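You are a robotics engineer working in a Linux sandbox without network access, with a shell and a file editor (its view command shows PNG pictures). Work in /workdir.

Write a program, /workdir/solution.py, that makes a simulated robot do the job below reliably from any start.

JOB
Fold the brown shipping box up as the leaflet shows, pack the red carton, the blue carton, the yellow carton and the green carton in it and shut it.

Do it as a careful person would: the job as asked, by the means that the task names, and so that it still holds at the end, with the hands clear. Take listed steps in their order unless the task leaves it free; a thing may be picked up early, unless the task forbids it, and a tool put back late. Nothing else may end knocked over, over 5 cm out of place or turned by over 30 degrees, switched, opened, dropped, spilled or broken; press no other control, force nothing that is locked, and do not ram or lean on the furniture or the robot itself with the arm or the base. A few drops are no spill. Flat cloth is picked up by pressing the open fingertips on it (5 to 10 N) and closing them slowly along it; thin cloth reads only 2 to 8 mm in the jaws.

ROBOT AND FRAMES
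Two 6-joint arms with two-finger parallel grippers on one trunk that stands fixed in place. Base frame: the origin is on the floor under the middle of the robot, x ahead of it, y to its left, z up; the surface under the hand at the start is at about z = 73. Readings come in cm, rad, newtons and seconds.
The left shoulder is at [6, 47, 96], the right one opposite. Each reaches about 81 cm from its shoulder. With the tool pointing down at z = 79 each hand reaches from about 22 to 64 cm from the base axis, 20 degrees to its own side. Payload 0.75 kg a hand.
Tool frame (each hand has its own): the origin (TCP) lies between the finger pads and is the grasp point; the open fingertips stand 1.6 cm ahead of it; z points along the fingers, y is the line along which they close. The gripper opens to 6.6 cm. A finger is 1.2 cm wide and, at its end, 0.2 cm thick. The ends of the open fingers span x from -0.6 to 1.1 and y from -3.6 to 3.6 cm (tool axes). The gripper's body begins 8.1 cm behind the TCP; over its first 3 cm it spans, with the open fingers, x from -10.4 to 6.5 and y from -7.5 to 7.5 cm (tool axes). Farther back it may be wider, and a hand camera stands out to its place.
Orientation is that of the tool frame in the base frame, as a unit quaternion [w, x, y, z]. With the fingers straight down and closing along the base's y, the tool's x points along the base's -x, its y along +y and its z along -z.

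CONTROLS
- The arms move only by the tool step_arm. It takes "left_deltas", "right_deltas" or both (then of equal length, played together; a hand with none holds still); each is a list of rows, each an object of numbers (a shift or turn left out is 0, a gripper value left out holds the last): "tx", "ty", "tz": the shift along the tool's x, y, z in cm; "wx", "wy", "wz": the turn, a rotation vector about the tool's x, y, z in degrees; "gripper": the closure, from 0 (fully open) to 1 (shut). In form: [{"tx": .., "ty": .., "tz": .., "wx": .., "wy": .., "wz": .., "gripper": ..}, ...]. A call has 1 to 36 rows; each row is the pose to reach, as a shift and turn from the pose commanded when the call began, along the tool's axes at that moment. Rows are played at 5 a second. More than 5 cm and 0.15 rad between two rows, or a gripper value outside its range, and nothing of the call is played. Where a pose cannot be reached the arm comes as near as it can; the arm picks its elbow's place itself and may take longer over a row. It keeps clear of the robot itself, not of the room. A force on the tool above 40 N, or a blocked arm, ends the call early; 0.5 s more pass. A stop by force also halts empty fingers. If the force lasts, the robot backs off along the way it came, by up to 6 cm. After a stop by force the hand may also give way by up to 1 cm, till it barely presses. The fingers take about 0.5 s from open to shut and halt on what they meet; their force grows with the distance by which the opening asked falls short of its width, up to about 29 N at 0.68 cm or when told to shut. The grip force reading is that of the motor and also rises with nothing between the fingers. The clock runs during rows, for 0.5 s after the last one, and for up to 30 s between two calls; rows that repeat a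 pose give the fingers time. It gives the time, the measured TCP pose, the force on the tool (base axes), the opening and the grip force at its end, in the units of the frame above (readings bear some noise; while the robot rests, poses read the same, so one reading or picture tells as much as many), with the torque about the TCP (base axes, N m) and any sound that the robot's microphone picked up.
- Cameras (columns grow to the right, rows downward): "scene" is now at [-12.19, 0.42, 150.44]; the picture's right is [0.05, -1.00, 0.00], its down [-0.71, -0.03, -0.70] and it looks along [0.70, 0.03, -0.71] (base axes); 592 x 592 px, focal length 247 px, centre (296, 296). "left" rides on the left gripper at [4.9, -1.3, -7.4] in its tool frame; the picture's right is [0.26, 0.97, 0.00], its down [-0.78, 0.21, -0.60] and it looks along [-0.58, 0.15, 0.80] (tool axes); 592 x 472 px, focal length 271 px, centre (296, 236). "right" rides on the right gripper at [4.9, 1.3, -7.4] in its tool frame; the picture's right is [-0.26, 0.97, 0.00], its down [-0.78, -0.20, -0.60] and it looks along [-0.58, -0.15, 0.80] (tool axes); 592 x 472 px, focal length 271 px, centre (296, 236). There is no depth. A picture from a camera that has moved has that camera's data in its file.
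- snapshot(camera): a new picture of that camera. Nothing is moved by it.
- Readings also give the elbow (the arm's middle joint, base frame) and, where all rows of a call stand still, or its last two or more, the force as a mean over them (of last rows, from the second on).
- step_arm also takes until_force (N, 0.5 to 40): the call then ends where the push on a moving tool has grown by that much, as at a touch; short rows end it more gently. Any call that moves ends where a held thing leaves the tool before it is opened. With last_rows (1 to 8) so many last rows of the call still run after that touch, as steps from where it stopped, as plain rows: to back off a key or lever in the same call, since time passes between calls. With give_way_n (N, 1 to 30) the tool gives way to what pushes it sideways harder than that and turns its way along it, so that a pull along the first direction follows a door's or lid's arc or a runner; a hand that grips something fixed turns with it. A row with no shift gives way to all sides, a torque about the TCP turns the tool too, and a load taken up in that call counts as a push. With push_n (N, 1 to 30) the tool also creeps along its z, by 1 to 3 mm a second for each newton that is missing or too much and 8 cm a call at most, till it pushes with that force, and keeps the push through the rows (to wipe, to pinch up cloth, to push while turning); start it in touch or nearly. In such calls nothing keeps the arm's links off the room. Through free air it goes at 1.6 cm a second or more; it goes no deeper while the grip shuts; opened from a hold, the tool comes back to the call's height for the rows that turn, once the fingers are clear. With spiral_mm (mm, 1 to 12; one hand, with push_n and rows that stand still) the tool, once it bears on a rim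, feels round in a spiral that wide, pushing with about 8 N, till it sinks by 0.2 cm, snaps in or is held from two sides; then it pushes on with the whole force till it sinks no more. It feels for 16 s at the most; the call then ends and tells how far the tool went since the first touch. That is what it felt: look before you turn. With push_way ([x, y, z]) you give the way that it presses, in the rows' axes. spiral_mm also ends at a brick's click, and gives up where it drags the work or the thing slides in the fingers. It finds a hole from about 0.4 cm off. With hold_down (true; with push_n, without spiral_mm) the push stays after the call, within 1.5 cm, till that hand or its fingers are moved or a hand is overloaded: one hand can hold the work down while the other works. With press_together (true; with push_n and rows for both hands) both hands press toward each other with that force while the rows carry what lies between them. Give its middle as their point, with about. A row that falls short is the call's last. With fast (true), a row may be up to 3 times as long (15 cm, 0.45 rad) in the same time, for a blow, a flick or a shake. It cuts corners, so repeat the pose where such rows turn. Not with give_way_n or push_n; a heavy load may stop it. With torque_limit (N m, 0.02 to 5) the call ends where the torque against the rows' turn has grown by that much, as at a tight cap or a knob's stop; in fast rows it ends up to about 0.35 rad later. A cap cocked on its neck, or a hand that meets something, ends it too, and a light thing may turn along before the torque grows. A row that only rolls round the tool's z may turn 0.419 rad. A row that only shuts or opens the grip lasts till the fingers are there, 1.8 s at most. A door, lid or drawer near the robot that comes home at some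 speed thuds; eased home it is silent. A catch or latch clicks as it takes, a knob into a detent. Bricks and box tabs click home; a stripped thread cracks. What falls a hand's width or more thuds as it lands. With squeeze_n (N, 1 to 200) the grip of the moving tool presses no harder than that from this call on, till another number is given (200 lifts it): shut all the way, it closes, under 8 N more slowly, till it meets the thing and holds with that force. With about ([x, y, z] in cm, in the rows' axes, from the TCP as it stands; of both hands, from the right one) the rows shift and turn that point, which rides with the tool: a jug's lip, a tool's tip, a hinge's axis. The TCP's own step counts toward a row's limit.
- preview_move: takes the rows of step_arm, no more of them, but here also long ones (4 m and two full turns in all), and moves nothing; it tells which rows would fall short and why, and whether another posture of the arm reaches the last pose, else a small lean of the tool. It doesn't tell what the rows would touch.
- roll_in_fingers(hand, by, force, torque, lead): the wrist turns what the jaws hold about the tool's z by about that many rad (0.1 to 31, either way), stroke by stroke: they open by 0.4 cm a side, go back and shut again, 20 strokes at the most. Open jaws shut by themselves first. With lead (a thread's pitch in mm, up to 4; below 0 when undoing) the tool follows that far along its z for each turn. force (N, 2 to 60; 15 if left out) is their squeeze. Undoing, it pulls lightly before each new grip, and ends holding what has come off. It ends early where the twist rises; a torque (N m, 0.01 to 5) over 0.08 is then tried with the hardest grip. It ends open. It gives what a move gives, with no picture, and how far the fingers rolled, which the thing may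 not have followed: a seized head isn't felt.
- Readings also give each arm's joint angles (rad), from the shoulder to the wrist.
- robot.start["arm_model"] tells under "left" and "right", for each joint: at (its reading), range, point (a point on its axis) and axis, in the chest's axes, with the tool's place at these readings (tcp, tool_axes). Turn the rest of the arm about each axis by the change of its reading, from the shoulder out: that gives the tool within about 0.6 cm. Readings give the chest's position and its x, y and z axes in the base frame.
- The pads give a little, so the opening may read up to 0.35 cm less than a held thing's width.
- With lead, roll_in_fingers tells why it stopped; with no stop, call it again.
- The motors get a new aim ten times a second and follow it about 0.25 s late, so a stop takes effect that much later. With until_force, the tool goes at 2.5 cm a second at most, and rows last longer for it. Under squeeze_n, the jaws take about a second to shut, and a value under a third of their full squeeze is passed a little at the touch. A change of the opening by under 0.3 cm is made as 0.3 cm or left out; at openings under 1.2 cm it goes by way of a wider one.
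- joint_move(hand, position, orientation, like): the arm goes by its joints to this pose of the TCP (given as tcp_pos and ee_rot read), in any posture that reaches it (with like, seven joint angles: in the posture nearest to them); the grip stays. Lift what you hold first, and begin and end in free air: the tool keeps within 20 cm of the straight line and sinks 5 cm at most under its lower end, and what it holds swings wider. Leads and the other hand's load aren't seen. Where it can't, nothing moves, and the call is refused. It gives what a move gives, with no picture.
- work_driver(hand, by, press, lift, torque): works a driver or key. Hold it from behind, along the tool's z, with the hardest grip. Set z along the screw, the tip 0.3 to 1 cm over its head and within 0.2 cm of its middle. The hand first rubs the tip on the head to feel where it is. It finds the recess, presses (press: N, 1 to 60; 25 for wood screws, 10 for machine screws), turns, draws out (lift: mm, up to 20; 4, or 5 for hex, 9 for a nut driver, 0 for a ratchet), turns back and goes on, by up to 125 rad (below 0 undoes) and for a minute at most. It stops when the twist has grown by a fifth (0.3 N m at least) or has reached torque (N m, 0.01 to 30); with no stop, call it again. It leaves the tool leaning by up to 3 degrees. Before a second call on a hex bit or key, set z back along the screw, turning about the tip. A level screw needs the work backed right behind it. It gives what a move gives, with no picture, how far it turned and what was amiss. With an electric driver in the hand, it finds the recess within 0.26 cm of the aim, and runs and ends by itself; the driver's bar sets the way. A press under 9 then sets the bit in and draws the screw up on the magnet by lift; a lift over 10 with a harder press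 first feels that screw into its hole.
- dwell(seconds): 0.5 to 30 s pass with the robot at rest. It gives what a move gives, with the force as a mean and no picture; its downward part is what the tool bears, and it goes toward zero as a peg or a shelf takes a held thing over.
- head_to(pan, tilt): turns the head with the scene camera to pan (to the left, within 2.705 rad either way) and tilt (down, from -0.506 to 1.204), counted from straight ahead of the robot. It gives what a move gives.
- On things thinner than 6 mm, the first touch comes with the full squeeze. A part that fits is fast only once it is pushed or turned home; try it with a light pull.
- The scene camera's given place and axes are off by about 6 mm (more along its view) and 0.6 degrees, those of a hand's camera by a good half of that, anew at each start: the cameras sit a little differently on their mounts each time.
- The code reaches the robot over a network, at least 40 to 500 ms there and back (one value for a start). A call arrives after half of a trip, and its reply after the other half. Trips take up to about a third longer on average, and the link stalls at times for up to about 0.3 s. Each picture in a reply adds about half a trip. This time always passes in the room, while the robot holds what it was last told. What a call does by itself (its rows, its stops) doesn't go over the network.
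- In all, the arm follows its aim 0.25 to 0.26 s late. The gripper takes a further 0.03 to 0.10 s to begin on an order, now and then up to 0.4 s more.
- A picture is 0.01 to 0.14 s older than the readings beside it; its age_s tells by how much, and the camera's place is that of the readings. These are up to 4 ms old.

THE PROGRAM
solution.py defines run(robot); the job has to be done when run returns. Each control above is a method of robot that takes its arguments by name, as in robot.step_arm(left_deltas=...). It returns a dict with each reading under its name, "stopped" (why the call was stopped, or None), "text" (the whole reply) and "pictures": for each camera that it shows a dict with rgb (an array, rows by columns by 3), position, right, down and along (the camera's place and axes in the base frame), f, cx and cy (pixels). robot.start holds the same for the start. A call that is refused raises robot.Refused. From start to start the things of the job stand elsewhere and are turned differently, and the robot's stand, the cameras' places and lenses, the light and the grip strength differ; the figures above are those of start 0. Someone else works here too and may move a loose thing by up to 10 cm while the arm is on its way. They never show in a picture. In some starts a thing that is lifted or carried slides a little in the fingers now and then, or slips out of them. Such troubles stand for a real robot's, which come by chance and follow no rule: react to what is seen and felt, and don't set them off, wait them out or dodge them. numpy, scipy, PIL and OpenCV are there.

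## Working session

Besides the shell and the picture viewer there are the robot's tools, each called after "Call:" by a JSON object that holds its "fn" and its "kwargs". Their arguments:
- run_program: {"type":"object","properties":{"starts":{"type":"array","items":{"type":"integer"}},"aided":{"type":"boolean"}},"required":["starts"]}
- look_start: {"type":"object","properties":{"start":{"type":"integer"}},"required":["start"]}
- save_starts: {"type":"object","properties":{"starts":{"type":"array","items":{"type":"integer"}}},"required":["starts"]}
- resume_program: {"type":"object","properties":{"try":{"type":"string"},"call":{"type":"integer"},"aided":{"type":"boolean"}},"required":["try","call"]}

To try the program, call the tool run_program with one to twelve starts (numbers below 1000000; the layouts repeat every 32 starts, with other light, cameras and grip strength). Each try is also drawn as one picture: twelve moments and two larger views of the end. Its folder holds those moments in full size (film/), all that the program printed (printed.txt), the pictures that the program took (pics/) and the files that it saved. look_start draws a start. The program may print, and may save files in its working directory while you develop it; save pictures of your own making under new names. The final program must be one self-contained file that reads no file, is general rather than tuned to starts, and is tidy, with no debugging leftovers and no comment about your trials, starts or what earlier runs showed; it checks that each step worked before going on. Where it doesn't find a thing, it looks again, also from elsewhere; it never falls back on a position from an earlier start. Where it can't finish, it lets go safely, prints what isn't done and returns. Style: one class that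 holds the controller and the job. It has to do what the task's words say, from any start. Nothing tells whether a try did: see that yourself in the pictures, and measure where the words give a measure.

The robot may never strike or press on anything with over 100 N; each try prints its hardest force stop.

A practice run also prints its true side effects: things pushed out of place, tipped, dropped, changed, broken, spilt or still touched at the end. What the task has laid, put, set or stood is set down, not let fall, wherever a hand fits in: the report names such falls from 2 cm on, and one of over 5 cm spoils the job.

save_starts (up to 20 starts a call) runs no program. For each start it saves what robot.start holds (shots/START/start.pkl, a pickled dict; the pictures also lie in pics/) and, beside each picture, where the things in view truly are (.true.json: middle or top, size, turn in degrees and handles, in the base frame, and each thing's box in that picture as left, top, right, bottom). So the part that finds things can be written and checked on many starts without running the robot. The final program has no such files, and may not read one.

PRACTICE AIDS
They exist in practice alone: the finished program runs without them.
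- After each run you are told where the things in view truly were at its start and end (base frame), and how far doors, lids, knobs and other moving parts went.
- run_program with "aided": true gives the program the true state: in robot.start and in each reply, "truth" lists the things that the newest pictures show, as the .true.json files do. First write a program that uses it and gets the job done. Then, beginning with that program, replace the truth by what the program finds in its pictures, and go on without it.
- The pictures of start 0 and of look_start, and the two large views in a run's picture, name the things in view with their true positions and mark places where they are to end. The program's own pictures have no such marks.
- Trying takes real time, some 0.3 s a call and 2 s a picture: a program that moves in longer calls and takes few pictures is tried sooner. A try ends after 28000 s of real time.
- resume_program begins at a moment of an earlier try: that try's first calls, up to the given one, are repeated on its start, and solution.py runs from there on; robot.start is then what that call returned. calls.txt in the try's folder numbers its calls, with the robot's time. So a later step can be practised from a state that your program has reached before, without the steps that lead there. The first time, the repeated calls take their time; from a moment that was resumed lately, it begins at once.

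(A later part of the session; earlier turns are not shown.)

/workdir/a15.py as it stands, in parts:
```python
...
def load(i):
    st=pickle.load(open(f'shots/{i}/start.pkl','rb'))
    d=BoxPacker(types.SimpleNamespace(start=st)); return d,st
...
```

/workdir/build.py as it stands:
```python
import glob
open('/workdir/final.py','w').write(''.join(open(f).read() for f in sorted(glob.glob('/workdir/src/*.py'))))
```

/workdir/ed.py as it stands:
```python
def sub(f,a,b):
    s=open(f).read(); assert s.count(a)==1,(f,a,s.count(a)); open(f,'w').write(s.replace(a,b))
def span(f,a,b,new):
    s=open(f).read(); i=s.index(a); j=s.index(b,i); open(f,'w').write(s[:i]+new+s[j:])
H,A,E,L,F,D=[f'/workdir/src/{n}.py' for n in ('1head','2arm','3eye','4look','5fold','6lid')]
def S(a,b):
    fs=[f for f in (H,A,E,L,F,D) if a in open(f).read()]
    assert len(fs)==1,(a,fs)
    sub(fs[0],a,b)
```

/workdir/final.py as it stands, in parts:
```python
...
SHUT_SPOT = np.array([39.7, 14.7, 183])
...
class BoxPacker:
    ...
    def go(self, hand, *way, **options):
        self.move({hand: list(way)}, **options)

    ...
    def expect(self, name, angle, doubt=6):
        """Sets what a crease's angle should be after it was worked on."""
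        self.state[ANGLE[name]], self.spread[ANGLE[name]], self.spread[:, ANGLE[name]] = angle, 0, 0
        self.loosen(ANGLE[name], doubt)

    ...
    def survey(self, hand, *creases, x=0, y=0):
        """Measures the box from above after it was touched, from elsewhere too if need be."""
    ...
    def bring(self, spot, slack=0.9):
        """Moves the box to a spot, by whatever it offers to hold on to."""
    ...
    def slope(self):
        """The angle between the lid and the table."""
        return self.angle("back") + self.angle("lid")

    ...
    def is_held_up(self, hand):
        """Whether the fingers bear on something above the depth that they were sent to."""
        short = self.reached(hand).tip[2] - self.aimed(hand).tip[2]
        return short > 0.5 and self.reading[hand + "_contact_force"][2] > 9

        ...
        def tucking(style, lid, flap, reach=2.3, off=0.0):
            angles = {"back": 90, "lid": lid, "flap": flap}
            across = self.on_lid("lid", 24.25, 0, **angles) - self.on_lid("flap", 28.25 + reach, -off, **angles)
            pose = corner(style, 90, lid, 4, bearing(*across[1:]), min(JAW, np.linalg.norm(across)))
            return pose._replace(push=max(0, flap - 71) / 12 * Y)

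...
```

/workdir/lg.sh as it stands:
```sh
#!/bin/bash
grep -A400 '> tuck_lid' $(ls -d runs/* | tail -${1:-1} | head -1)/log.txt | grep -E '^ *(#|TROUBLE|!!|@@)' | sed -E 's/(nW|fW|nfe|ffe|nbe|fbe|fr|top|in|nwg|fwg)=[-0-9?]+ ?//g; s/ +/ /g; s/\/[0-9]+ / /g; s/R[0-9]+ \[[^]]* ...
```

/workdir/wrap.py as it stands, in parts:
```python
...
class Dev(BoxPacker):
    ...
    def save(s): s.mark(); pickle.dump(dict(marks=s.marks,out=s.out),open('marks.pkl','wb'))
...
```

```bash
cd /workdir && cat src/2arm.py | sed -n 1,330p
```

```text
    # Readings and frames

    def ask(self, control, **arguments):
        """Calls one of the robot's controls, and counts the clicks that it heard."""
        reply = getattr(self.robot, control)(**arguments)
        self.clicks += sum(line.count("click") for line in re.findall(r"heard:.*", reply["text"]))
        return reply

    def read_pose(self, hand):
        w, x, y, z = self.reading[hand + "_ee_rot"]
        return np.array(self.reading[hand + "_tcp_pos"]), Rotation.from_quat([x, y, z, w]).as_matrix()

    def joints(self, hand):
        return np.array(self.reading[hand + "_joint angles"])[JOINTS]

    def width(self, hand):
        return self.reading[hand + "_gripper_width"]

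    def other(self, hand):
        return HANDS[hand == "left"]

    def own_side(self, hand):
        return -Y if hand == self.fore else Y

    def angle(self, name):
        return self.state[ANGLE[name]]

    def angles(self, **changed):
        return {name: self.angle(name) for name in CREASES} | changed

    def box_frame(self, place=None):
        """Origin and axes of the box's frame; a place is (x, y, yaw) as if the lid lay to the right."""
        x, y, yaw = self.state[PLACE] if place is None else place
        return np.array([x, self.mirror * y, TABLE]), about(Z, yaw) * [[1], [self.mirror], [1]]

    def to_base(self, pose, place=None):
        origin, axes = self.box_frame(place)
        return Pose(origin + axes @ pose.tip, axes @ pose.tool * [1, self.mirror, 1], pose.gap, axes @ pose.push)

    def to_box(self, pose):
        origin, axes = self.box_frame()
        return Pose((pose.tip - origin) @ axes, axes.T @ pose.tool * [1, self.mirror, 1], pose.gap, pose.push @ axes)

    def aimed(self, hand):
        tip, tool = self.forward(hand, self.aim[hand] + self.state[OFFSET[hand]])[:2]
        return self.to_box(Pose(tip, tool, self.gap[hand], self.push[hand]))

    def reached(self, hand):
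        tip, tool = self.forward(hand, self.joints(hand) + self.state[OFFSET[hand]])[:2]
        return self.to_box(Pose(tip, tool, self.width(hand)))

    # Kinematics, in the base frame

    def arm_model(self, hand):
        given, chest = self.robot.start["arm_model"][hand], np.array(self.robot.start["chest position"])
        tool = Rotation.from_matrix(np.array(given["tool_axes"]).T).as_matrix()
        return SimpleNamespace(
            at=np.array(given["at"])[JOINTS], range=np.array(given["range"])[JOINTS],
            points=np.array(given["point"])[JOINTS] + chest, axes=[unit(given["axis"][j]) for j in JOINTS],
            tip=np.array(given["tcp"]) + chest + tool @ TIP, tool=tool)

    def forward(self, hand, q):
        """The fingertips' place, the tool's axes and the Jacobian."""
        model, rotation, shift, axes, points = self.model[hand], np.eye(3), np.zeros(3), [], []
        for axis, point, angle in zip(model.axes, model.points, q - model.at):
            axes.append(rotation @ axis)
            points.append(rotation @ point + shift)
            rotation = rotation @ turn(axis * angle)
            shift = points[-1] - rotation @ point
        tip = rotation @ model.tip + shift
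        return tip, rotation @ model.tool, np.hstack([np.cross(axes, tip - np.array(points)), axes]).T

    def limits(self, hand):
        low, high = (self.model[hand].range + self.state[OFFSET[hand], None] + [0.04, -0.04]).T
        low[2], low[4] = 0.25, 0.05  # off the straight elbow and the straight wrist
        return low, high

    def inverse(self, hand, pose, q):
        """Joint angles near q for a pose, and their slack, which is below 0 where it is out of reach."""
        low, high = self.limits(hand)
        weight = np.array([1, 1, 1, 10, 10, 10])
        for _ in range(30):
            tip, tool, jacobian = self.forward(hand, q)
            error = np.concatenate([pose.tip - tip, tool @ spin(tool, pose.tool)]) * weight
            if np.linalg.norm(error) < 0.01:
                return q, min((q - low).min(), (high - q).min())
            jacobian = jacobian * weight[:, None]
            step = np.linalg.solve(jacobian.T @ jacobian + 0.1 * np.eye(6), jacobian.T @ error)
            q = np.clip(q + step * min(1, 0.4 / abs(step).max()), low, high)
        return q, -np.linalg.norm(error)

    def posture(self, hand, pose):
        model, found = self.model[hand], []
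        wrist, home = pose.tip - 21 * pose.tool[:, 2] - model.points[0], model.points[4] - model.points[0]
        waist = model.at[0] + np.radians(bearing(*wrist[:2]) - bearing(*home[:2])) * model.axes[0][2]
        for forearm in (0, 1.3, -1.3):
            q = np.array([waist, 0.7, 1.4, forearm, 1.0, 0])
            x = self.forward(hand, q)[1].T @ pose.tool[:, 0]
            q[5] = np.arctan2(x[1], x[0]) * np.sign(model.axes[5] @ model.tool[:, 2])
            found.append(self.inverse(hand, pose, q))
            if found[-1][1] >= 0:
                break
        return max(found, key=lambda result: result[1])

    def trunk_gap(self, hand, q, gap):
        """How far the gripper keeps from the trunk and the arm's foot, by the readings that the robot goes by."""
        points = hull(Pose(*self.forward(hand, q - self.state[OFFSET[hand]])[:2], gap))
        foot = np.linalg.norm(points - [*self.model[hand].points[0][:2], 86], axis=1) - 10.5
        return min(np.maximum(points[:, 0] - 18, points[:, 2] - 83.2).min(), foot.min())

    # Moving

    def room(self, hand, way, neighbour=None):
        """The least slack along a way: in the joints, and to the trunk, the table and the other hand."""
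        way = [self.to_base(pose) for pose in way]
        others = cKDTree(hull(self.to_base(neighbour or self.aimed(self.other(hand)))))
        q, least = self.posture(hand, way[0])
        for start, end in zip(way[:1] + way, way):
            for share in shares([(pressed(start, 0), pressed(end, 0))], 4, 0.2):
                if least < 0:
                    return least
                pose = between(start, end, share)
                q, slack = self.inverse(hand, pose, q)
                points = hull(pose)
                least = min(least, slack, self.trunk_gap(hand, q, pose.gap) / 3,
                            (points[-len(BODY):, 2].min() - TABLE) / 3,
                            (others.query(points, distance_upper_bound=6)[0].min() - 1.5) / 8)
        return least

    def choose(self, hand, way, options, enough=0.2, neighbour=None):
        """The first option whose way leaves enough room, else the roomiest."""
        rooms = []
        for option in options:
            rooms.append(self.room(hand, way(option), neighbour))
            if rooms[-1] > enough:
                break
        if max(rooms) < 0:
            raise RuntimeError(f"the {hand} hand has no room")
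        return options[int(np.argmax(rooms))]

    def move(self, ways, step=2.2, swing=0.1, **options):
        """Takes each hand in straight lines through its poses, both in step."""
        last = {hand: self.aimed(hand) for hand in ways}
        q = {hand: self.aim[hand] + self.state[OFFSET[hand]] for hand in ways}
        rows = {hand: [] for hand in ways}
        for k in range(max(map(len, ways.values()))):
            goal = {hand: way[min(k, len(way) - 1)] for hand, way in ways.items()}
            for share in shares([(last[hand], goal[hand]) for hand in ways], step, swing):
                for hand in ways:
                    pose = self.to_base(between(last[hand], goal[hand], share))
                    q[hand], slack = self.inverse(hand, pose, q[hand])
                    if slack < -0.4:
                        raise RuntimeError(f"the {hand} hand cannot reach that far")
                    rows[hand].append((q[hand], 0 if goal[hand].gap == 0 and pose.gap < 0.8 else pose.gap, pose.push))
            last = goal
        self.play(rows, **options)

    def go(self, hand, *way, **options):
        self.move({hand: list(way)}, **options)

    def command(self, hand, q, gap, push):
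        """The TCP pose to ask for: ahead of the joints' friction, and as far beyond as the push needs."""
        aim = q - self.state[OFFSET[hand]]
        self.heading[hand] = np.clip(self.heading[hand] + (aim - self.aim[hand]) / 0.002, -1, 1)
        self.aim[hand], self.gap[hand], self.push[hand] = aim, gap, push
        tip, tool, jacobian = self.forward(hand, q)
        reach = np.hypot(*(tip - 15 * tool[:, 2] - self.model[hand].points[0])[:2])
        rising, falling = LEAD + LEAD_PER_REACH * reach
        lead = (rising + falling + self.heading[hand] * (rising - falling)) / 2
        bend = push @ jacobian[:3] / 100 / STIFFNESS
        tip, tool = self.forward(hand, aim + lead + bend)[:2]
        return Pose(tip - tool @ TIP, tool, gap)

    def delta(self, hand, pose):
        place, tool = self.sent[hand]
        closure = np.clip(round(20 - 20 * pose.gap / JAW) / 20, 0, 1)
        values = [*(pose.tip - place) @ tool, *np.degrees(spin(tool, pose.tool)), closure]
        return dict(zip(("tx", "ty", "tz", "wx", "wy", "wz", "gripper"), map(float, values)))

    def play(self, rows, **options):
        """Sends rows of (joint angles, gap, push). Card that slips out of the jaws is no reason to stop."""
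        queue, last = {hand: [] for hand in rows}, {hand: Pose(*self.sent[hand]) for hand in rows}
        for step in zip(*rows.values()):
            goal = {hand: self.command(hand, *row) for hand, row in zip(rows, step)}
            limits = (14, 0.42) if "fast" in options else (4.8, 0.14)
            for share in shares([(last[hand], goal[hand]) for hand in rows], *limits):
                for hand in rows:
                    queue[hand].append(between(last[hand], goal[hand], share)._replace(gap=goal[hand].gap))
            last = goal
        while any(queue.values()):
            deltas = {hand + "_deltas": [self.delta(hand, pose) for pose in way[:36]] for hand, way in queue.items()}
            try:
                self.reading = self.ask("step_arm", **deltas, **options)
            except self.robot.Refused as refusal:
                self.halt(f"a move was refused: {refusal}")
            stop = self.reading["stopped"] or ""
            shortfalls = re.findall(r"short by ([\d.]+) cm and ([\d.]+) rad", self.reading["text"])
            if stop or shortfalls:
                self.adrift = set(HANDS)
            if "left the tool" in stop:
                done, count = int(re.search(r"row (\d+)", stop).group(1)) - 1, max(map(len, queue.values()))
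                for hand in HANDS:
                    rest = queue.get(hand, [Pose(*self.sent[hand], self.gap[hand])] * count)[done:]
                    self.sent[hand] = self.read_pose(hand)
                    queue[hand] = [between(Pose(*self.sent[hand], rest[0].gap), rest[0], 0.5)] + rest
            elif stop:
                self.sent = {hand: self.read_pose(hand) for hand in HANDS}
                self.halt(stop)
            else:
                self.sent.update({hand: way[:36][-1][:2] for hand, way in queue.items()})
                queue = {hand: way[36:] for hand, way in queue.items()}
                if any(float(shift) > 1.2 or float(angle) > 0.15 for shift, angle in shortfalls):
                    self.halt("a pose was out of reach")

    def halt(self, reason):
        for hand in HANDS:
            self.aim[hand], self.push[hand], self.heading[hand] = self.joints(hand), np.zeros(3), np.zeros(6)
        raise RuntimeError(reason)

    def anchor(self, hand):
        """Rows count from the commanded pose, which a stop leaves uncertain; a joint move sets it anew."""
        if hand in self.adrift:
            place, tool = self.sent[hand]
            with suppress(self.robot.Refused):
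                self.reading = self.ask(
                    "joint_move", hand=hand, position=place.tolist(), like=list(self.reading[hand + "_joint angles"]),
                    orientation=np.roll(Rotation.from_matrix(tool).as_quat(), 1).tolist())
                self.adrift.remove(hand)

    def wait(self, seconds):
        self.reading = self.ask("dwell", seconds=seconds)

    def arc(self, hand, start, end):
        """Rows that go by the joints from one pose to another, and not below the line between them."""
        start, end = self.to_base(start), self.to_base(end)
        first, reach = self.inverse(hand, start, self.aim[hand] + self.state[OFFSET[hand]])
        final, slack = self.posture(hand, end)
        if min(reach, slack) < -0.2:
            return []
        rows, last = [], start
        for share in np.linspace(0, 1, 161)[1:]:
            q, line = first + share * (final - first), between(start, end, share)
            pose = Pose(*self.forward(hand, q)[:2])
            if (share == 1 or np.linalg.norm(pose.tip - last.tip) > 3.5
                    or np.linalg.norm(spin(last.tool, pose.tool)) > 0.14):
                last = pose
                q = self.inverse(hand, moved(pose, max(0, line.tip[2] - pose.tip[2]) * Z), q)[0]
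                rows.append((q, line.gap, np.zeros(3)))
        return rows

    def card_points(self):
        origin, axes = self.box_frame()
        points = []
        for name, (rotation, shift) in panel_frames(self.angles()).items():
            corners = prism(PANELS[name].pieces[0], CARD)
            (x0, y0, _), (x1, y1, _) = corners.min(0), corners.max(0)
            points.append(block((x0, x1), (y0, y1), (0, -CARD)) @ rotation.T + shift)
        return origin + np.vstack(points) @ axes.T

    def travel(self, hand, goal):
        """Goes through free air to a pose, on the lowest level that clears the box and the other hand."""
        obstacles = cKDTree(np.vstack([self.card_points(), hull(self.to_base(self.aimed(self.other(hand))))]))

        def clearance(q, gap, _):
            points = hull(Pose(*self.forward(hand, q)[:2], gap))
            return min(obstacles.query(points, distance_upper_bound=5)[0].min(), self.trunk_gap(hand, q, gap) + 1.5,
                       points[-len(BODY):, 2].min() - TABLE, 2.5)

        here, routes = pressed(self.aimed(hand), 0), []
        for level in (8, 12, 17, 23, 29):
            start, end = (moved(pose, max(0, level - pose.tip[2]) * Z) for pose in (here, goal))
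            rows = self.arc(hand, start, end)
            if rows:
                routes.append((min(clearance(*row) for row in rows), start, rows))
                if routes[-1][0] >= 2.5:
                    break
        if not routes:
            raise RuntimeError(f"the {hand} hand finds no way")
        _, start, rows = max(routes, key=lambda route: route[0])
        if start.tip[2] > here.tip[2] + 0.5:
            self.go(hand, start)
        self.anchor(hand)
        self.play({hand: rows + rows[-1:]}, squeeze_n=200, fast=True)
        if np.linalg.norm(self.aimed(hand).tip - goal.tip) > 0.1:
            self.go(hand, goal)

    def park(self, hand):
        left = 1 if hand == "left" else -1
        goal = self.to_box(Pose(np.array([30, 33 * left, TABLE + 19]), frame(-Z, left * Y)))
        if np.linalg.norm(self.aimed(hand).tip - goal.tip) > 3:
            self.travel(hand, goal)
```

```bash
cd /workdir && cat > e1.py <<'EOF'
from ed import *
S('''            self.go(self.fore, tucking(style, 75, most), tucking(style, 80, most), step=0.4)
''','''            self.go(self.fore, tucking(style, 75, most), tucking(style, 80, most), step=0.4)
            if self.is_held_up(self.fore) and (most, nearer) != TUCKS[-1]:
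                continue
''')
S('''TABLE_COLOUR = np.array([0.85, 1, 0.87])

TUCKS = (112, 0), (122, 0.2), (124, 0.5)
''','''TABLE_COLOUR = np.array([0.85, 1, 0.87])
TUCKS = (118, 0), (122, 0.3), (124, 0.6)  # how far the flap is bent in, and how far the box is pushed against it
''')
EOF
python3 e1.py; python3 build.py; grep -n TUCKS final.py; awk 'length>120' final.py
printf "import sys; sys.path.insert(0,'/workdir')\nimport wrap\ndef run(robot): wrap.replayed(robot,185,'671_scene',lambda d:(d.gauge_lid(),d.tuck_lid(),d.wait(30)),TUCKS=((92,0),(122,.3),(124,.6)))\n" > solution.py; grep -n "def press_front" -A16 final.py
```

```text
221:TUCKS = (118, 0), (122, 0.3), (124, 0.6)  # how far the flap is bent in, and how far the box is pushed against it
1744:        for most, nearer in TUCKS:
1750:            if self.is_held_up(self.fore) and (most, nearer) != TUCKS[-1]:
1429:    def press_front(self):
1430-        """Pushes the inner wall's tabs home."""
1431-        def way(style):
1432-            pose = posed(np.array([0, -7.7, 5.15]), -Z, -Y, style, 5)
1433-            return [moved(pose, 5 * Z), moved(pose, 0.5 * Z), *[pressed(pose, 27)] * 3, pose, moved(pose, 4 * Z)]
1434-
1435-        self.go(self.fore, *way(self.approach(self.fore, way, styles(0, 15))), step=0.8)
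1436-
1437-    def close_front(self):
1438-        def step():
1439-            if self.angle("front") < 30:
1440-                return self.crease_front()
1441-            if self.angle("front") > 80:
1442-                self.hold_front(self.state[PLACE].copy())
1443-            else:
1444-                if self.angle("top") > 60:
1445-                    self.expect_front(self.angle("front"), 51, 63)
```

Call:
{"fn": "resume_program", "kwargs": {"try": "098_start185", "call": 616, "aided": true}}

```text
start 185: the program ran to its end; ended at 1690 s after 45 calls; force stops 0; side effects: none; picture: runs/105_start185/film.png
truly, at the start (base frame, cm): brown shipping box middle [33.3, -10.3, 73.1], turned -167.0 degrees; red carton middle [27.6, 36.7, 74.2], turned 128.0 degrees; brown shipping box inside top [33.4, -10.4, 73.3], turned -167.0 degrees; blue carton middle [40.2, 16.7, 74.2], turned 78.0 degrees; yellow carton middle [27.1, -48.2, 73.9], turned 104.0 degrees; green carton middle [52.6, -44.4, 74.1], turned 17.0 degrees; brown shipping box wall top middle [30.3, 2.7, 73.1], turned to -0.0 degrees (shut 90.0, open 0.0); brown shipping box front wall middle [30.9, 0.0, 73.1], turned to -0.0 degrees (shut 90.0, open 0.0); brown shipping box inner wall middle [29.6, 5.3, 73.1], turned to 0.0 degrees (shut 90.0, open 0.0); brown shipping box left front ear middle [42.6, 3.0, 73.1], turned to -0.0 degrees (shut 90.0, open 0.0); brown shipping box left side middle [45.1, -7.5, 73.1], turned to 0.0 degrees (shut 90.0, open 0.0); brown shipping box lid middle [38.1, -30.3, 73.1], turned to 0.0 degrees (shut 90.0, open 0.0); brown shipping box right lid wing middle [27.4, -33.2, 73.1], turned to 0.0 degrees (shut 90.0, open 0.0); brown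 shipping box right side middle [21.6, -13.1, 73.1], turned to 0.0 degrees (shut 90.0, open 0.0); brown shipping box back wall middle [35.8, -20.6, 73.1], turned to -0.0 degrees (shut 90.0, open 0.0); brown shipping box lid flap middle [40.3, -39.7, 73.1], turned to 0.0 degrees (shut 90.0, open 0.0)
truly, at the end (base frame, cm): brown shipping box middle [40.2, 15.6, 73.1], turned -178.0 degrees; brown shipping box inside top [40.2, 15.4, 73.3], turned -178.0 degrees; brown shipping box wall top middle [39.9, 23.5, 78.0], turned to 89.5 degrees (shut 90.0, open 0.0); brown shipping box front wall middle [39.9, 23.8, 75.6], turned to 89.4 degrees (shut 90.0, open 0.0); brown shipping box inner wall middle [39.9, 23.1, 75.6], turned to 89.7 degrees (shut 90.0, open 0.0); brown shipping box lid flap middle [40.0, 22.6, 75.3], turned to 85.6 degrees (shut 90.0, open 0.0); brown shipping box right side middle [30.6, 15.2, 75.6], turned to 89.6 degrees (shut 90.0, open 0.0); brown shipping box right lid wing middle [31.2, 14.8, 75.8], turned to 95.3 degrees (shut 90.0, open 0.0); brown shipping box lid middle [40.3, 15.0, 77.6], turned to 94.2 degrees (shut 90.0, open 0.0); brown shipping box left side middle [49.9, 16.0, 75.6], turned to 89.6 degrees (shut 90.0, open 0.0); brown shipping box back wall middle [40.6, 7.4, 75.6], turned to 88.1 degrees (shut 90.0, open 0.0)
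truly, parts that move: brown shipping box wall top turns from 90 (shut) to 0 (open) degrees: -0 at the start, -0 to 89.5 on the way, 89.5 at the end; brown shipping box front wall turns from 90 (shut) to 0 (open) degrees: -0 at the start, -0 to 90.5 on the way, 89.4 at the end; brown shipping box inner wall turns from 90 (shut) to 0 (open) degrees: 0 at the start, 0 to 93.2 on the way, 89.7 at the end; brown shipping box left front ear turns from 90 (shut) to 0 (open) degrees: -0 at the start, -0 to -0 on the way, -0 at the end; brown shipping box left side turns from 90 (shut) to 0 (open) degrees: 0 at the start, 0 to 89.6 on the way, 89.6 at the end; brown shipping box lid turns from 90 (shut) to 0 (open) degrees: 0 at the start, 0 to 94.2 on the way, 94.2 at the end; brown shipping box right lid wing turns from 90 (shut) to 0 (open) degrees: 0 at the start, 0 to 95.3 on the way, 95.3 at the end; brown shipping box right side turns from 90 (shut) to 0 (open) degrees: 0 at the start, 0 to 89.6 on the way, 89.6 at the end
end 45 real 205 | [ 40.2  15.6 182. ] t0 fr=89 top=90 in=90 bk=88 lid=94 flap=86 nW=90 nbe=90? nwg=95 fW=90 fbe=90? fwg=96? | err [-0.39 -0.11  0.49] lid=92/94 flap=89/86
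```

```bash
cd /workdir && cp final_098.py solution.py; ./lg.sh | tail -n +23
```

```text
 #27 R F[4. 6. 3.] w4.9 | [ 40.2 14.9 182. ] t0 bk=90 lid=66 flap=66 
 #28 L2 [-0.13 -5.46 9.1 ] e[-0.13 -0.14 0.13] F[ 4. -4. 2.] w6.0 | [ 40.2 15. 182. ] t0 bk=90 lid=67 flap=67 
 #29 L5 [ 0.03 -4.7 8.74] e[0.03 0.07 0.12] F[ 2. -4. 2.] w4.6 R F[4. 4. 2.] w4.9 | [ 40.2 14.7 182. ] t0 bk=87 lid=72 flap=83 
 #30 L6 [-0.14 -4.98 7. ] e[-0.14 0.23 0.69] F[ 4. -3. 14.] w4.8 | [ 40.3 14.6 182. ] t0 bk=86 lid=79 flap=85 
 #31 L5 [ 0.02 -5.34 8.96] e[ 0.02 -0.02 -0.01] F[ 3. -4. -0.] w5.9 | [ 40.3 14.7 183. ] t0 bk=88 lid=70 flap=67 
 #32 L6 [-0.18 -4.21 8.82] e[-0.18 -0.02 0.28] F[-4. -0. -0.] w3.7 R F[4. 8. 2.] w4.9 | [ 40.3 14.8 182. ] t0 bk=87 lid=72 flap=113 
 #33 L6 [-0.18 -4.66 6.4 ] e[-0.18 -0.03 0.06] F[-1. -1. 1.] w3.7 | [ 40.4 14.9 183. ] t0 bk=89 lid=79 flap=118 
 #34 L4 [ 0.06 -6.22 6.29] e[ 0.06 -0.02 -0.19] F[ 3. -2. 2.] w6.6 R F[-6. -4. -3.] w4.9 | [ 40.3 15.6 182. ] t0 bk=87 lid=82 flap=92 
 #35 L2 [ 0.2 -6.58 5.57] e[ 0.2 -0.19 -0.28] F[ 2. -3. 2.] w6.6 | [ 40.3 15.6 182. ] t0 bk=88 lid=87 flap=91 
 #36 L5 [ 0.31 -6.87 4.38] e[ 0.31 -0.42 -0.66] F[ 3. -4. 5.] w6.6 | [ 40.2 15.6 182. ] t0 bk=89 lid=94 flap=86 
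 #37 L15 [ 0.09 -6.38 11.17] e[0.08 0.08 0.13] F[ 1. -0. -3.] w6.6 R F[-5. -4. -2.] w4.9 | [ 40.2 15.6 182. ] t0 bk=88 lid=94 flap=86 
 #38 L13 [ 8.63 -18.91 19.09] e[ 0. -0.14 0.09] F[-3. 4. -1.] w6.6 | [ 40.2 15.6 182. ] t0 bk=88 lid=94 flap=86 
 #39 R F[-4. -2. -1.] w6.6 | [ 40.2 15.6 182. ] t0 bk=88? lid=94 flap=86 
 #40 | [ 40.2 15.6 182. ] t0 bk=88? lid=94 flap=86 
 #41 snap scene | [ 40.2 15.6 182. ] t0 bk=88 lid=94 flap=86 
 #42 L8 [ 9.04 -8.29 23.47] e[ 0.08 -0.13 0.05] F[-4. 3. 1.] w6.6 | [ 40.2 15.6 182. ] t0 bk=88 lid=94 flap=86 
 #43 snap left | [ 40.2 15.6 182. ] t0 bk=88 lid=94 flap=86 
 #44 L8 [ 9.07 -18.05 18.95] e[ 0.03 -0.13 -0.05] F[ 1. -0. 1.] w6.6 | [ 40.2 15.6 182. ] t0 bk=88 lid=94 flap=86 
#45 | [ 40.2 15.6 182. ] t0 bk=88 lid=94 flap=86 
```

```bash
cd /workdir && for r in 099 100 101 102; do cat runs/${r}_*/solution.py | tail -1; head -2 runs/${r}_*/calls.txt; ls -ld --time-style=full-iso runs/${r}_* | cut -c30-; done; python3 -c "
import pickle; print(list(pickle.load(open('marks_185.pkl','rb')))[-6:])"
```

```text
        print(t["name"][-16:], t.get("centre"), {k: v for k, v in t.items() if k not in ("name", "centre", "box", "size", "handles")})
1 1.0 s joint_move
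2 4.3 s step_arm
 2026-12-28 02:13:47.994208760 +0000 runs/099_start185
    print({n[19:]: t["now"] for n, t in seen.items() if "now" in t})
1 1.0 s joint_move
2 4.3 s step_arm
 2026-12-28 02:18:50.574195171 +0000 runs/100_start185
    print({n[19:]: t["now"] for n, t in seen.items() if "now" in t})
1 1.0 s joint_move
2 4.3 s step_arm
 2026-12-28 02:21:11.430188846 +0000 runs/102_start185
['688_left', '692_left', '707_scene', '709_left', '713_left', '717_scene']cat: 'runs/101_*/solution.py': No such file or directory
head: cannot open 'runs/101_*/calls.txt' for reading: No such file or directory
ls: cannot access 'runs/101_*': No such file or directory
```

```bash
cd /workdir && printf "import sys; sys.path.insert(0,'/workdir')\nimport wrap\ndef run(robot): wrap.replayed(robot,185,'707_scene',lambda d:(d.gauge_lid(),d.note(d.estr()),d.tuck_lid(),d.wait(30)))\n" > solution.py
```

```text
(no output)
```

Call:
{"fn": "resume_program", "kwargs": {"try": "098_start185", "call": 651, "aided": true}}

```text
start 185: the program ran to its end; ended at 1658 s after 7 calls; force stops 0; side effects: none; picture: runs/106_start185/film.png
truly, at the start (base frame, cm): brown shipping box middle [33.3, -10.3, 73.1], turned -167.0 degrees; red carton middle [27.6, 36.7, 74.2], turned 128.0 degrees; brown shipping box inside top [33.4, -10.4, 73.3], turned -167.0 degrees; blue carton middle [40.2, 16.7, 74.2], turned 78.0 degrees; yellow carton middle [27.1, -48.2, 73.9], turned 104.0 degrees; green carton middle [52.6, -44.4, 74.1], turned 17.0 degrees; brown shipping box wall top middle [30.3, 2.7, 73.1], turned to -0.0 degrees (shut 90.0, open 0.0); brown shipping box front wall middle [30.9, 0.0, 73.1], turned to -0.0 degrees (shut 90.0, open 0.0); brown shipping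 box inner wall middle [29.6, 5.3, 73.1], turned to 0.0 degrees (shut 90.0, open 0.0); brown shipping box left front ear middle [42.6, 3.0, 73.1], turned to -0.0 degrees (shut 90.0, open 0.0); brown shipping box left side middle [45.1, -7.5, 73.1], turned to 0.0 degrees (shut 90.0, open 0.0); brown shipping box lid middle [38.1, -30.3, 73.1], turned to 0.0 degrees (shut 90.0, open 0.0); brown shipping box right lid wing middle [27.4, -33.2, 73.1], turned to 0.0 degrees (shut 90.0, open 0.0); brown shipping box right side middle [21.6, -13.1, 73.1], turned to 0.0 degrees (shut 90.0, open 0.0); brown shipping box back wall middle [35.8, -20.6, 73.1], turned to -0.0 degrees (shut 90.0, open 0.0); brown shipping box lid flap middle [40.3, -39.7, 73.1], turned to 0.0 degrees (shut 90.0, open 0.0)
truly, at the end (base frame, cm): brown shipping box middle [40.1, 15.7, 73.1], turned -179.0 degrees; brown shipping box lid flap middle [40.0, 22.6, 79.8], turned to 88.7 degrees (shut 90.0, open 0.0); brown shipping box lid middle [40.2, 14.6, 79.8], turned to 79.6 degrees (shut 90.0, open 0.0); brown shipping box wall top middle [40.0, 23.6, 78.0], turned to 90.3 degrees (shut 90.0, open 0.0); brown shipping box inner wall middle [40.0, 23.2, 75.6], turned to 88.8 degrees (shut 90.0, open 0.0); brown shipping box front wall middle [40.0, 23.9, 75.6], turned to 89.4 degrees (shut 90.0, open 0.0); brown shipping box right lid wing middle [31.1, 15.2, 78.1], turned to 94.7 degrees (shut 90.0, open 0.0); brown shipping box left side middle [49.8, 15.9, 75.6], turned to 89.2 degrees (shut 90.0, open 0.0); brown shipping box right side middle [30.4, 15.5, 75.6], turned to 89.2 degrees (shut 90.0, open 0.0); brown shipping box back wall middle [40.3, 7.4, 75.6], turned to 86.0 degrees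 (shut 90.0, open 0.0); box leaflet middle [70.4, 1.1, 86.3], turned -89.0 degrees; notebook middle [72.0, 40.0, 73.6], turned -81.0 degrees
truly, parts that move: brown shipping box wall top turns from 90 (shut) to 0 (open) degrees: -0 at the start, -0 to 90.3 on the way, 90.3 at the end; brown shipping box front wall turns from 90 (shut) to 0 (open) degrees: -0 at the start, -0 to 89.4 on the way, 89.4 at the end; brown shipping box inner wall turns from 90 (shut) to 0 (open) degrees: 0 at the start, 0 to 89.8 on the way, 88.8 at the end; brown shipping box left front ear turns from 90 (shut) to 0 (open) degrees: -0 at the start, -0 to -0 on the way, -0 at the end; brown shipping box left side turns from 90 (shut) to 0 (open) degrees: 0 at the start, 0 to 89.2 on the way, 89.2 at the end; brown shipping box lid turns from 90 (shut) to 0 (open) degrees: 0 at the start, 0 to 79.8 on the way, 79.6 at the end; brown shipping box right lid wing turns from 90 (shut) to 0 (open) degrees: 0 at the start, 0 to 95.3 on the way, 94.7 at the end; brown shipping box right side turns from 90 (shut) to 0 (open) degrees: 0 at the start, 0 to 89.2 on the way, 89.2 at the end
Traceback (most recent call last):
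  File "/workdir/wrap.py", line 115, in replayed
    try: do(d)
         ~~^^^
  File "solution.py", line 3, in <lambda>
    def run(robot): wrap.replayed(robot,185,'707_scene',lambda d:(d.gauge_lid(),d.note(d.estr()),d.tuck_lid(),d.wait(30)))
                                                                                                 ~~~~~~~~~~^^
  File "/workdir/wrap.py", line 99, in traced
    try: return f(s,*a,**k)
                ~^^^^^^^^^^
  File "/workdir/final.py", line 1736, in tuck_lid
    style = self.approach(self.fore, way, styles(0, 12))
  File "/workdir/wrap.py", line 99, in traced
    try: return f(s,*a,**k)
                ~^^^^^^^^^^
  File "/workdir/final.py", line 888, in approach
    raise RuntimeError("the box is not where it was")
RuntimeError: the box is not where it was

end 7 real 23 | [ 40.1  15.7 181. ] t0 fr=89 top=90 in=89? bk=86 lid=80 flap=89 nW=89 nbe=89? nwg=95 fW=89 | err [-0.35 -0.72  0.02] bk=96/86 lid=71/80 flap=58/89
```

```bash
cd /workdir && cp final_098.py solution.py; grep -E '^ *(->|err)' $(ls -d runs/* | tail -1)/log.txt | cut -c1-150; ./lg.sh
```

```text
   -> err [-0.56 -0.68 -0.59] bk=94/86 lid=71/80
   -> err [-0.35 -0.72  0.02] bk=96/86 lid=71/80 flap=58/89
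err [-0.35 -0.72  0.02] bk=96/86 lid=71/80 flap=58/89
 #6 L12 [-0.07 -5.9 16.23] e[-0.07 0.08 0. ] F[ 1. -2. 0.] w6.6 | [ 40.1 15.7 181. ] t0 bk=86 lid=80 flap=89 
 #7 snap left | [ 40.1 15.7 181. ] t0 bk=86 lid=80 flap=89 
```

```bash
cd /workdir && grep -n "def observe" -B42 -A135 final.py
```

```text
807-        return self.to_box(Pose(origin + axes @ eye - tool @ place, tool))
808-
809-    def take_view(self, hand, target, eye, towards=(-X, X)):
810-        """Brings the hand's camera as near to eye as it gets, turned some other way if need be."""
811-        home, own = self.to_box(Pose(self.model[hand].points[0], np.eye(3))).tip - eye, self.own_side(hand)
812-        poses = [self.viewing(hand, eye + nearer * unit(home * [0.3, 1, 0]), target, toward)
813-                 for turns in ((*towards, -own), (X, -X, own)) for nearer in (0, 5, 10, 15, 21) for toward in turns]
814-        self.travel(hand, self.choose(hand, lambda pose: [pose], poses, 0.1))
815-
816-    @staticmethod
817-    def is_sound(fit):
818-        return fit.support >= 35 and fit.conflict <= 3 + 0.15 * fit.support
819-
820-    def match_creases(self, shot, state, creases):
821-        """Fits the box where these creases may have any angle."""
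822-        spread = self.spread.copy()
823-        for name in creases:
824-            state = self.scan([shot], state, name)
825-            self.loosen(ANGLE[name], 3 + abs(state[ANGLE[name]] - self.angle(name)))
826-        fit, self.spread = self.match_box(shot, state), spread
827-        return fit
828-
829-    def measure(self, shot, *creases, span=12):
830-        """Measures the box in a picture, with a search if it is not where expected; tells if it was found.
831-
832-        A bend at the lid's crease looks much like one at the back wall's, so several are tried.
833-        """
834-        spread = self.spread.copy()
835-        bends = np.outer((0, 20, -20, 45, -45) if "lid" in creases else (0,), np.eye(len(spread))[ANGLE["lid"]])
836-        for searching in (False, True):
837-            state = self.state.copy()
838-            if searching:
839-                self.loosen(PLACE, np.array([0.4, 0.4, 1.2]) * span)
840-                state = self.search(shot, state, span, np.arange(-3, 3.1, 1 / 3) * span)[1]
841-            fits = [self.match_creases(shot, guess, creases) for guess in state + bends if guess[ANGLE["lid"]] > -12]
842-            fit = max(fits, key=lambda fit: fit.support - 2 * fit.conflict)
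843-            if self.is_sound(fit):
844-                self.accept(fit)
845-                return True
846-        self.spread = spread
847-        return False
848-
849:    def observe(self, camera, *creases, span=12):
850-        return self.measure(self.snap(camera), *creases, span=span)
851-
852-    def survey(self, hand, *creases, x=0, y=0):
853-        """Measures the box from above after it was touched, from elsewhere too if need be."""
854-        self.loosen(PLACE, (0.6, 0.6, 2))
855-        for name in set(CREASES) - set(self.locked):
856-            self.loosen(ANGLE[name], 1.8 if abs(self.angle(name)) > 5 else 0.3)
857-        eye = y * Y + 34 * Z + ("lid" in creases) * (12 * X + 6 * Y)
858-        for aside in (np.zeros(3), 7 * Y + 5 * Z, -7 * Y + 5 * Z):
859-            self.take_view(hand, x * X + y * Y, eye + aside)
860-            shot = self.snap(hand)
861-            if self.measure(shot, *creases):
862-                for name in set(creases) & set(SIDE_WALLS):
863-                    self.gauge_wall(shot, name)
864-                return
865-            self.park(hand)
866-            self.observe("scene", *creases, span=16)
867-        raise RuntimeError("the box is not seen")
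868-
869-    def gauge_wall(self, shot, name):
870-        """A low side wall takes a second view, as its edge hardly moves in the first; a steep one may bend its ears."""
871-        if self.angle(name) > 70:
872-            self.measure(shot, *(ear for ear in CREASES if PANELS[ear].parent == name))
873-        elif self.angle(name) < 55:
874-            self.take_view(shot.name, 5 * PANELS[name].out, 16 * X + 30 * Z)
875-            shots = self.snap(shot.name), shot
876-            self.expect(name, self.scan(shots, self.state, name)[ANGLE[name]])
877-            for shot in shots:
878-                self.measure(shot)
879-
880-    def approach(self, hand, way, options, enough=0.2, neighbour=None):
881-        """Chooses how to go about a way, travels to its first pose and checks from there that the box has stayed."""
882-        option = self.choose(hand, way, options, enough, neighbour)
883-        self.travel(hand, way(option)[0])
884-        for camera in (hand, "scene"):
885-            self.loosen(PLACE, (0.12, 0.12, 0.3))
886-            fit = self.match_box(self.snap(camera), self.state.copy())
887-            if fit.conflict > 8 + 0.28 * fit.support:
888-                raise RuntimeError("the box is not where it was")
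889-            self.accept(fit)
890-            if fit.support >= 20:
891-                break
892-        return option
893-
894-    def find_blank(self, shot):
895-        """Finds the flat blank anywhere on the table, with its lid to either side."""
896-        found = []
897-        for self.mirror in (1, -1):
898-            self.state[PLACE] = 42, 0, 180
899-            found.append((*self.search(shot, self.state, 28, range(-88, 89, 4)), self.mirror))
900-        _, self.state, self.mirror = max(found, key=lambda result: result[0])
901-        self.fore, self.rear = HANDS[::self.mirror]
902-        fit = self.match_box(shot, self.state.copy())
903-        if self.is_sound(fit):
904-            self.accept(fit)
905-        return self.is_sound(fit)
906-
907-    def look_round(self, hand):
908-        """Feeds the filter with views of the flat blank from several postures, and tells how many were of use."""
909-        own, used = self.own_side(hand), 0
910-        middle = 7 * Y + 8 * own
911-        for target, eye, toward in ((0 * X, 36 * Z, X), (0 * X, 4 * own + 34 * Z, -X),
912-                                    (6 * own, 6 * own + 27 * Z, -own), (-4 * X, 5 * X + 16 * own + 27 * Z, own),
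913-                                    (4 * X, -10 * X + 9 * own + 28 * Z, X), (0 * X, 10 * X + 28 * Z, -X + own)):
914-            self.take_view(hand, middle + target, middle + eye, (toward,))
915-            shot = self.snap(hand)
916-            self.match_fingers(shot)
917-            fit = self.match_box(shot, self.search(shot, self.state, 8, range(-9, 10, 3))[1])
918-            if self.is_sound(fit):
919-                self.accept(fit)
920-                used += 1
921-        self.park(hand)
922-        return used
923-
924-    def calibrate(self):
925-        """Learns the errors of both arms and all cameras from the flat blank, and again if it was moved meanwhile."""
926-        for hand in HANDS:
927-            self.park(hand)
928-        for _ in range(3):
929-            self.state, self.spread = np.zeros(len(FIRST_DOUBT)), np.diag(FIRST_DOUBT ** 2)
930-            for hand in HANDS:
931-                self.match_fingers(self.develop(hand, self.robot.start["pictures"][hand]))
932-            before = self.snap("scene")
933-            if not self.find_blank(before) and not any(self.find_blank(self.snap(hand)) for hand in HANDS):
934-                raise RuntimeError("the flat box is not seen")
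935-            if all(self.look_round(hand) >= 3 for hand in HANDS) and all(
936-                    self.is_sound(self.match_box(shot, self.state.copy())) for shot in (before, self.snap("scene"))):
937-                return
938-        raise RuntimeError("the views of the flat box do not agree")
939-
940-    # Looking for the cartons
941-
942-    @staticmethod
943-    def blobs(shot, name):
944-        """Outlines of the patches that have a carton's colour, taken more and less strictly, and with their glare.
945-
946-        Each comes with a weight for its misfit: sunlight turns card pale yellow too, so such a patch must fit better.
947-        """
948-        (red, green, blue), level = shot.rgb.transpose(2, 0, 1), shot.rgb.max(2)
949-        warmth = (red - blue) * np.interp(level, (230, 250), (0.6, 1))
950-        colour, least = {"red": (np.minimum(red - green, red - 2 * green + blue), (12, 24, 39, 55, 60, 51, 50)),
951-                         "blue": (blue - np.maximum(red, green), (7, 14, 22, 31, 36, 33, 33)),
952-                         "yellow": (np.minimum(2 * green - red - blue, warmth), (8, 16, 26, 37, 44, 42, 25)),
953-                         "green": (np.minimum(green - red, green - blue + 4), (12, 22, 30, 34, 31, 26, 25))}[name]
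954-        strength = colour / np.interp(level, (20, 60, 110, 165, 200, 235, 252), least)
955-        glare = (shot.rgb.sum(2) > 660) & (shot.card > -0.3)
956-        kernel = np.ones((3, 3) if shot.name == "scene" else (7, 7))
957-        for mask in (*(strength > share for share in (1.2, 1, 0.85, 0.72)), (strength > 1) | glare):
958-            mask = cv2.morphologyEx(mask.astype(np.uint8), cv2.MORPH_CLOSE, kernel)
959-            for contour in cv2.findContours(mask, cv2.RETR_EXTERNAL, cv2.CHAIN_APPROX_NONE)[0]:
960-                x, y, columns, rows = cv2.boundingRect(contour)
961-                patch = np.s_[y:y + rows, x:x + columns]
962-                if len(contour) >= 12 and np.mean(strength[patch] > 1) > 0.08:
963-                    pale = name == "yellow" and np.median(blue[patch][mask[patch] > 0]) > 165
964-                    rim = contour + np.array([[-0.4, 0], [0.4, 0], [0, -0.4], [0, 0.4]])
965-                    yield cv2.convexHull(rim.reshape(-1, 2).astype(np.float32)), 2 if pale else 1
966-
967-    def spot_carton(self, shot, name):
968-        """The best match of a carton in a picture, as (overlap, (x, y, yaw) in the base frame)."""
969-        view, (length, width, height) = self.view(shot, self.state), CARTONS[name]
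970-        corners = prism(whole([(length / 2, -width / 2), (length / 2, width / 2)]), height)
971-        best = 0, None
972-        for blob, weight in self.blobs(shot, name):
973-            ray = view.axes @ [*((blob.min(0) + blob.max(0))[0] / 2 - shot.centre) / shot.f, 1]
974-            x, y, _ = view.place + ray * (TABLE + height / 2 - view.place[2]) / min(ray[2], -0.01)
975-
976-            def mismatch(place, blob=blob):
977-                outline = cv2.convexHull(view.project(corners @ about(Z, 20 * place[2]).T + [*place[:2], TABLE])
978-                                         .astype(np.float32))
979-                shared = cv2.intersectConvexConvex(outline, blob)[0]
980-                return 1 - shared / (cv2.contourArea(outline) + cv2.contourArea(blob) - shared)
981-
982-            if not (15 < x < 78 and abs(y) < 68):
983-                continue
984-            guess = min((np.array([x, y, yaw / 20]) for yaw in range(0, 180, 15)), key=mismatch)
```

```bash
cd /workdir && ls runs/106_start185/pics; python3 - <<'EOF'
from PIL import Image
import glob
fs=sorted(glob.glob('/workdir/runs/106_start185/pics/*left.png'))[-2:]
ims=[Image.open(f).convert('RGB') for f in fs]
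o=Image.new('RGB',(592*2,472))
for k,i in enumerate(ims): o.paste(i,(592*k,0))
o.save('/workdir/v.png')
EOF
```

```text
717_scene.json
717_scene.png
720_left.json
720_left.png
723_left.json
723_left.png
```

View /workdir/v.png

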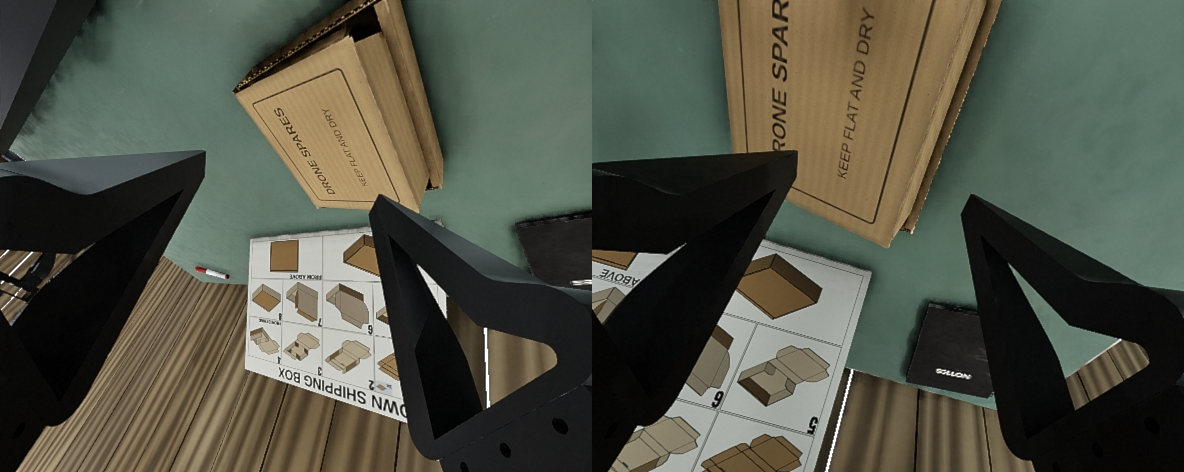

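```bash
cd /workdir && grep -n "def expect(" -A8 final.py; grep -n "def until" -A32 final.py; cat > e1.py <<'EOF'
from ed import *
S('''        if not ajar:
            self.bring(SHUT_SPOT, 1.5)
''','''        if ajar:  # it stays so only with the flap on or in the front wall
            for name, angle in (("lid", self.slope() - 88), ("back", 88), ("flap", 90)):
                self.expect(name, angle, 3)
            self.survey(self.fore)
        else:
            self.bring(SHUT_SPOT, 1.5)
''')
EOF
python3 e1.py; python3 build.py; printf "import sys; sys.path.insert(0,'/workdir')\nimport wrap\ndef run(robot): wrap.replayed(robot,185,'707_scene',lambda d:(d.gauge_lid(),d.note(d.estr()),d.shut(),d.wait(30)))\n" > solution.py
```

```text
748:    def expect(self, name, angle, doubt=6):
749-        """Sets what a crease's angle should be after it was worked on."""
750-        self.state[ANGLE[name]], self.spread[ANGLE[name]], self.spread[:, ANGLE[name]] = angle, 0, 0
751-        self.loosen(ANGLE[name], doubt)
752-
753-    def match_fingers(self, shot):
754-        """Finds how a hand's camera sits on its mount from where it sees the fingertips."""
755-        fit = self.match(shot, self.state.copy(), self.finger_outline, -shot.rgb.mean(2),
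756-                         lambda inside, outside: (inside > 0.6 * outside) & (inside > -110) & (inside > outside + 20),
1013:    def until(self, aim, done, step, *creases, tries=4):
1014-        """Repeats a step until its aim is seen to be reached; after trouble, lets go and looks again first."""
1015-        upset = False
1016-        for tries_left in range(tries, -1, -1):
1017-            try:
1018-                if upset:
1019-                    self.recover(*creases)
1020-                upset = False
1021-                if done():
1022-                    return
1023-                if tries_left:
1024-                    step()
1025-            except RuntimeError as trouble:
1026-                print(f"{aim}: {trouble}")
1027-                upset = True
1028-        raise RuntimeError(f"{aim} did not succeed")
1029-
1030-    def recover(self, *creases):
1031-        self.let_go(*HANDS)
1032-        self.observe("scene", span=16)
1033-        self.survey(self.fore, *creases, y=4)
1034-        self.park(self.fore)
1035-
1036-    def release(self, hand):
1037-        """Takes the load off a hand, opens it and draws it back."""
1038-        pose = pressed(self.aimed(hand), 0)
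1039-        self.holding.pop(hand, None)
1040-        if pose.tip[2] < 7 or pose.gap < 4:
1041-            unloaded, pose = pose, pose._replace(gap=max(4, pose.gap))
1042-            self.go(hand, unloaded, pose, pose, squeeze_n=200)
1043-            ways = [[pose, moved(pose, 6 * unit(Z - share * pose.tool[:, 2]))] for share in (1, 0, 5)]
1044-            self.go(hand, max(ways, key=lambda way: min(0, self.room(hand, way)))[1])
1045-
```

Call:
{"fn": "resume_program", "kwargs": {"try": "098_start185", "call": 651, "aided": true}}

```text
start 185: the program ran to its end; ended at 1744 s after 29 calls; force stops 0; side effects: none; picture: runs/107_start185/film.png
truly, at the start (base frame, cm): brown shipping box middle [33.3, -10.3, 73.1], turned -167.0 degrees; red carton middle [27.6, 36.7, 74.2], turned 128.0 degrees; brown shipping box inside top [33.4, -10.4, 73.3], turned -167.0 degrees; blue carton middle [40.2, 16.7, 74.2], turned 78.0 degrees; yellow carton middle [27.1, -48.2, 73.9], turned 104.0 degrees; green carton middle [52.6, -44.4, 74.1], turned 17.0 degrees; brown shipping box wall top middle [30.3, 2.7, 73.1], turned to -0.0 degrees (shut 90.0, open 0.0); brown shipping box front wall middle [30.9, 0.0, 73.1], turned to -0.0 degrees (shut 90.0, open 0.0); brown shipping box inner wall middle [29.6, 5.3, 73.1], turned to 0.0 degrees (shut 90.0, open 0.0); brown shipping box left front ear middle [42.6, 3.0, 73.1], turned to -0.0 degrees (shut 90.0, open 0.0); brown shipping box left side middle [45.1, -7.5, 73.1], turned to 0.0 degrees (shut 90.0, open 0.0); brown shipping box lid middle [38.1, -30.3, 73.1], turned to 0.0 degrees (shut 90.0, open 0.0); brown shipping box right lid wing middle [27.4, -33.2, 73.1], turned to 0.0 degrees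 (shut 90.0, open 0.0); brown shipping box right side middle [21.6, -13.1, 73.1], turned to 0.0 degrees (shut 90.0, open 0.0); brown shipping box back wall middle [35.8, -20.6, 73.1], turned to -0.0 degrees (shut 90.0, open 0.0); brown shipping box lid flap middle [40.3, -39.7, 73.1], turned to 0.0 degrees (shut 90.0, open 0.0)
truly, at the end (base frame, cm): brown shipping box middle [40.0, 15.8, 73.1], turned -179.0 degrees; brown shipping box inside top [40.0, 15.6, 73.3], turned -179.0 degrees; brown shipping box wall top middle [39.8, 23.7, 78.0], turned to 90.3 degrees (shut 90.0, open 0.0); brown shipping box front wall middle [39.8, 24.0, 75.6], turned to 89.4 degrees (shut 90.0, open 0.0); brown shipping box inner wall middle [39.8, 23.3, 75.6], turned to 88.8 degrees (shut 90.0, open 0.0); brown shipping box lid flap middle [39.8, 22.8, 75.4], turned to 85.2 degrees (shut 90.0, open 0.0); brown shipping box right side middle [30.3, 15.6, 75.6], turned to 89.6 degrees (shut 90.0, open 0.0); brown shipping box right lid wing middle [30.9, 15.1, 75.8], turned to 94.7 degrees (shut 90.0, open 0.0); brown shipping box lid middle [40.0, 15.1, 77.7], turned to 94.5 degrees (shut 90.0, open 0.0); brown shipping box left side middle [49.6, 16.1, 75.6], turned to 89.6 degrees (shut 90.0, open 0.0); brown shipping box back wall middle [40.2, 7.6, 75.6], turned to 87.6 degrees (shut 90.0, open 0.0)
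truly, parts that move: brown shipping box wall top turns from 90 (shut) to 0 (open) degrees: -0 at the start, -0 to 90.3 on the way, 90.3 at the end; brown shipping box front wall turns from 90 (shut) to 0 (open) degrees: -0 at the start, -0 to 89.4 on the way, 89.4 at the end; brown shipping box inner wall turns from 90 (shut) to 0 (open) degrees: 0 at the start, 0 to 88.8 on the way, 88.8 at the end; brown shipping box left front ear turns from 90 (shut) to 0 (open) degrees: -0 at the start, -0 to -0 on the way, -0 at the end; brown shipping box left side turns from 90 (shut) to 0 (open) degrees: 0 at the start, 0 to 89.6 on the way, 89.6 at the end; brown shipping box lid turns from 90 (shut) to 0 (open) degrees: 0 at the start, 0 to 94.5 on the way, 94.5 at the end; brown shipping box right lid wing turns from 90 (shut) to 0 (open) degrees: 0 at the start, 0 to 94.7 on the way, 94.7 at the end; brown shipping box right side turns from 90 (shut) to 0 (open) degrees: 0 at the start, 0 to 89.6 on the way, 89.6 at the end
end 29 real 120 | [ 40.   15.8 181. ] t0 fr=89 top=90 in=89 bk=88 lid=94 flap=85 nW=90 nbe=89? nwg=95 fW=90 fwg=95? | err [-0.41 -0.14  0.52] flap=66/85
```

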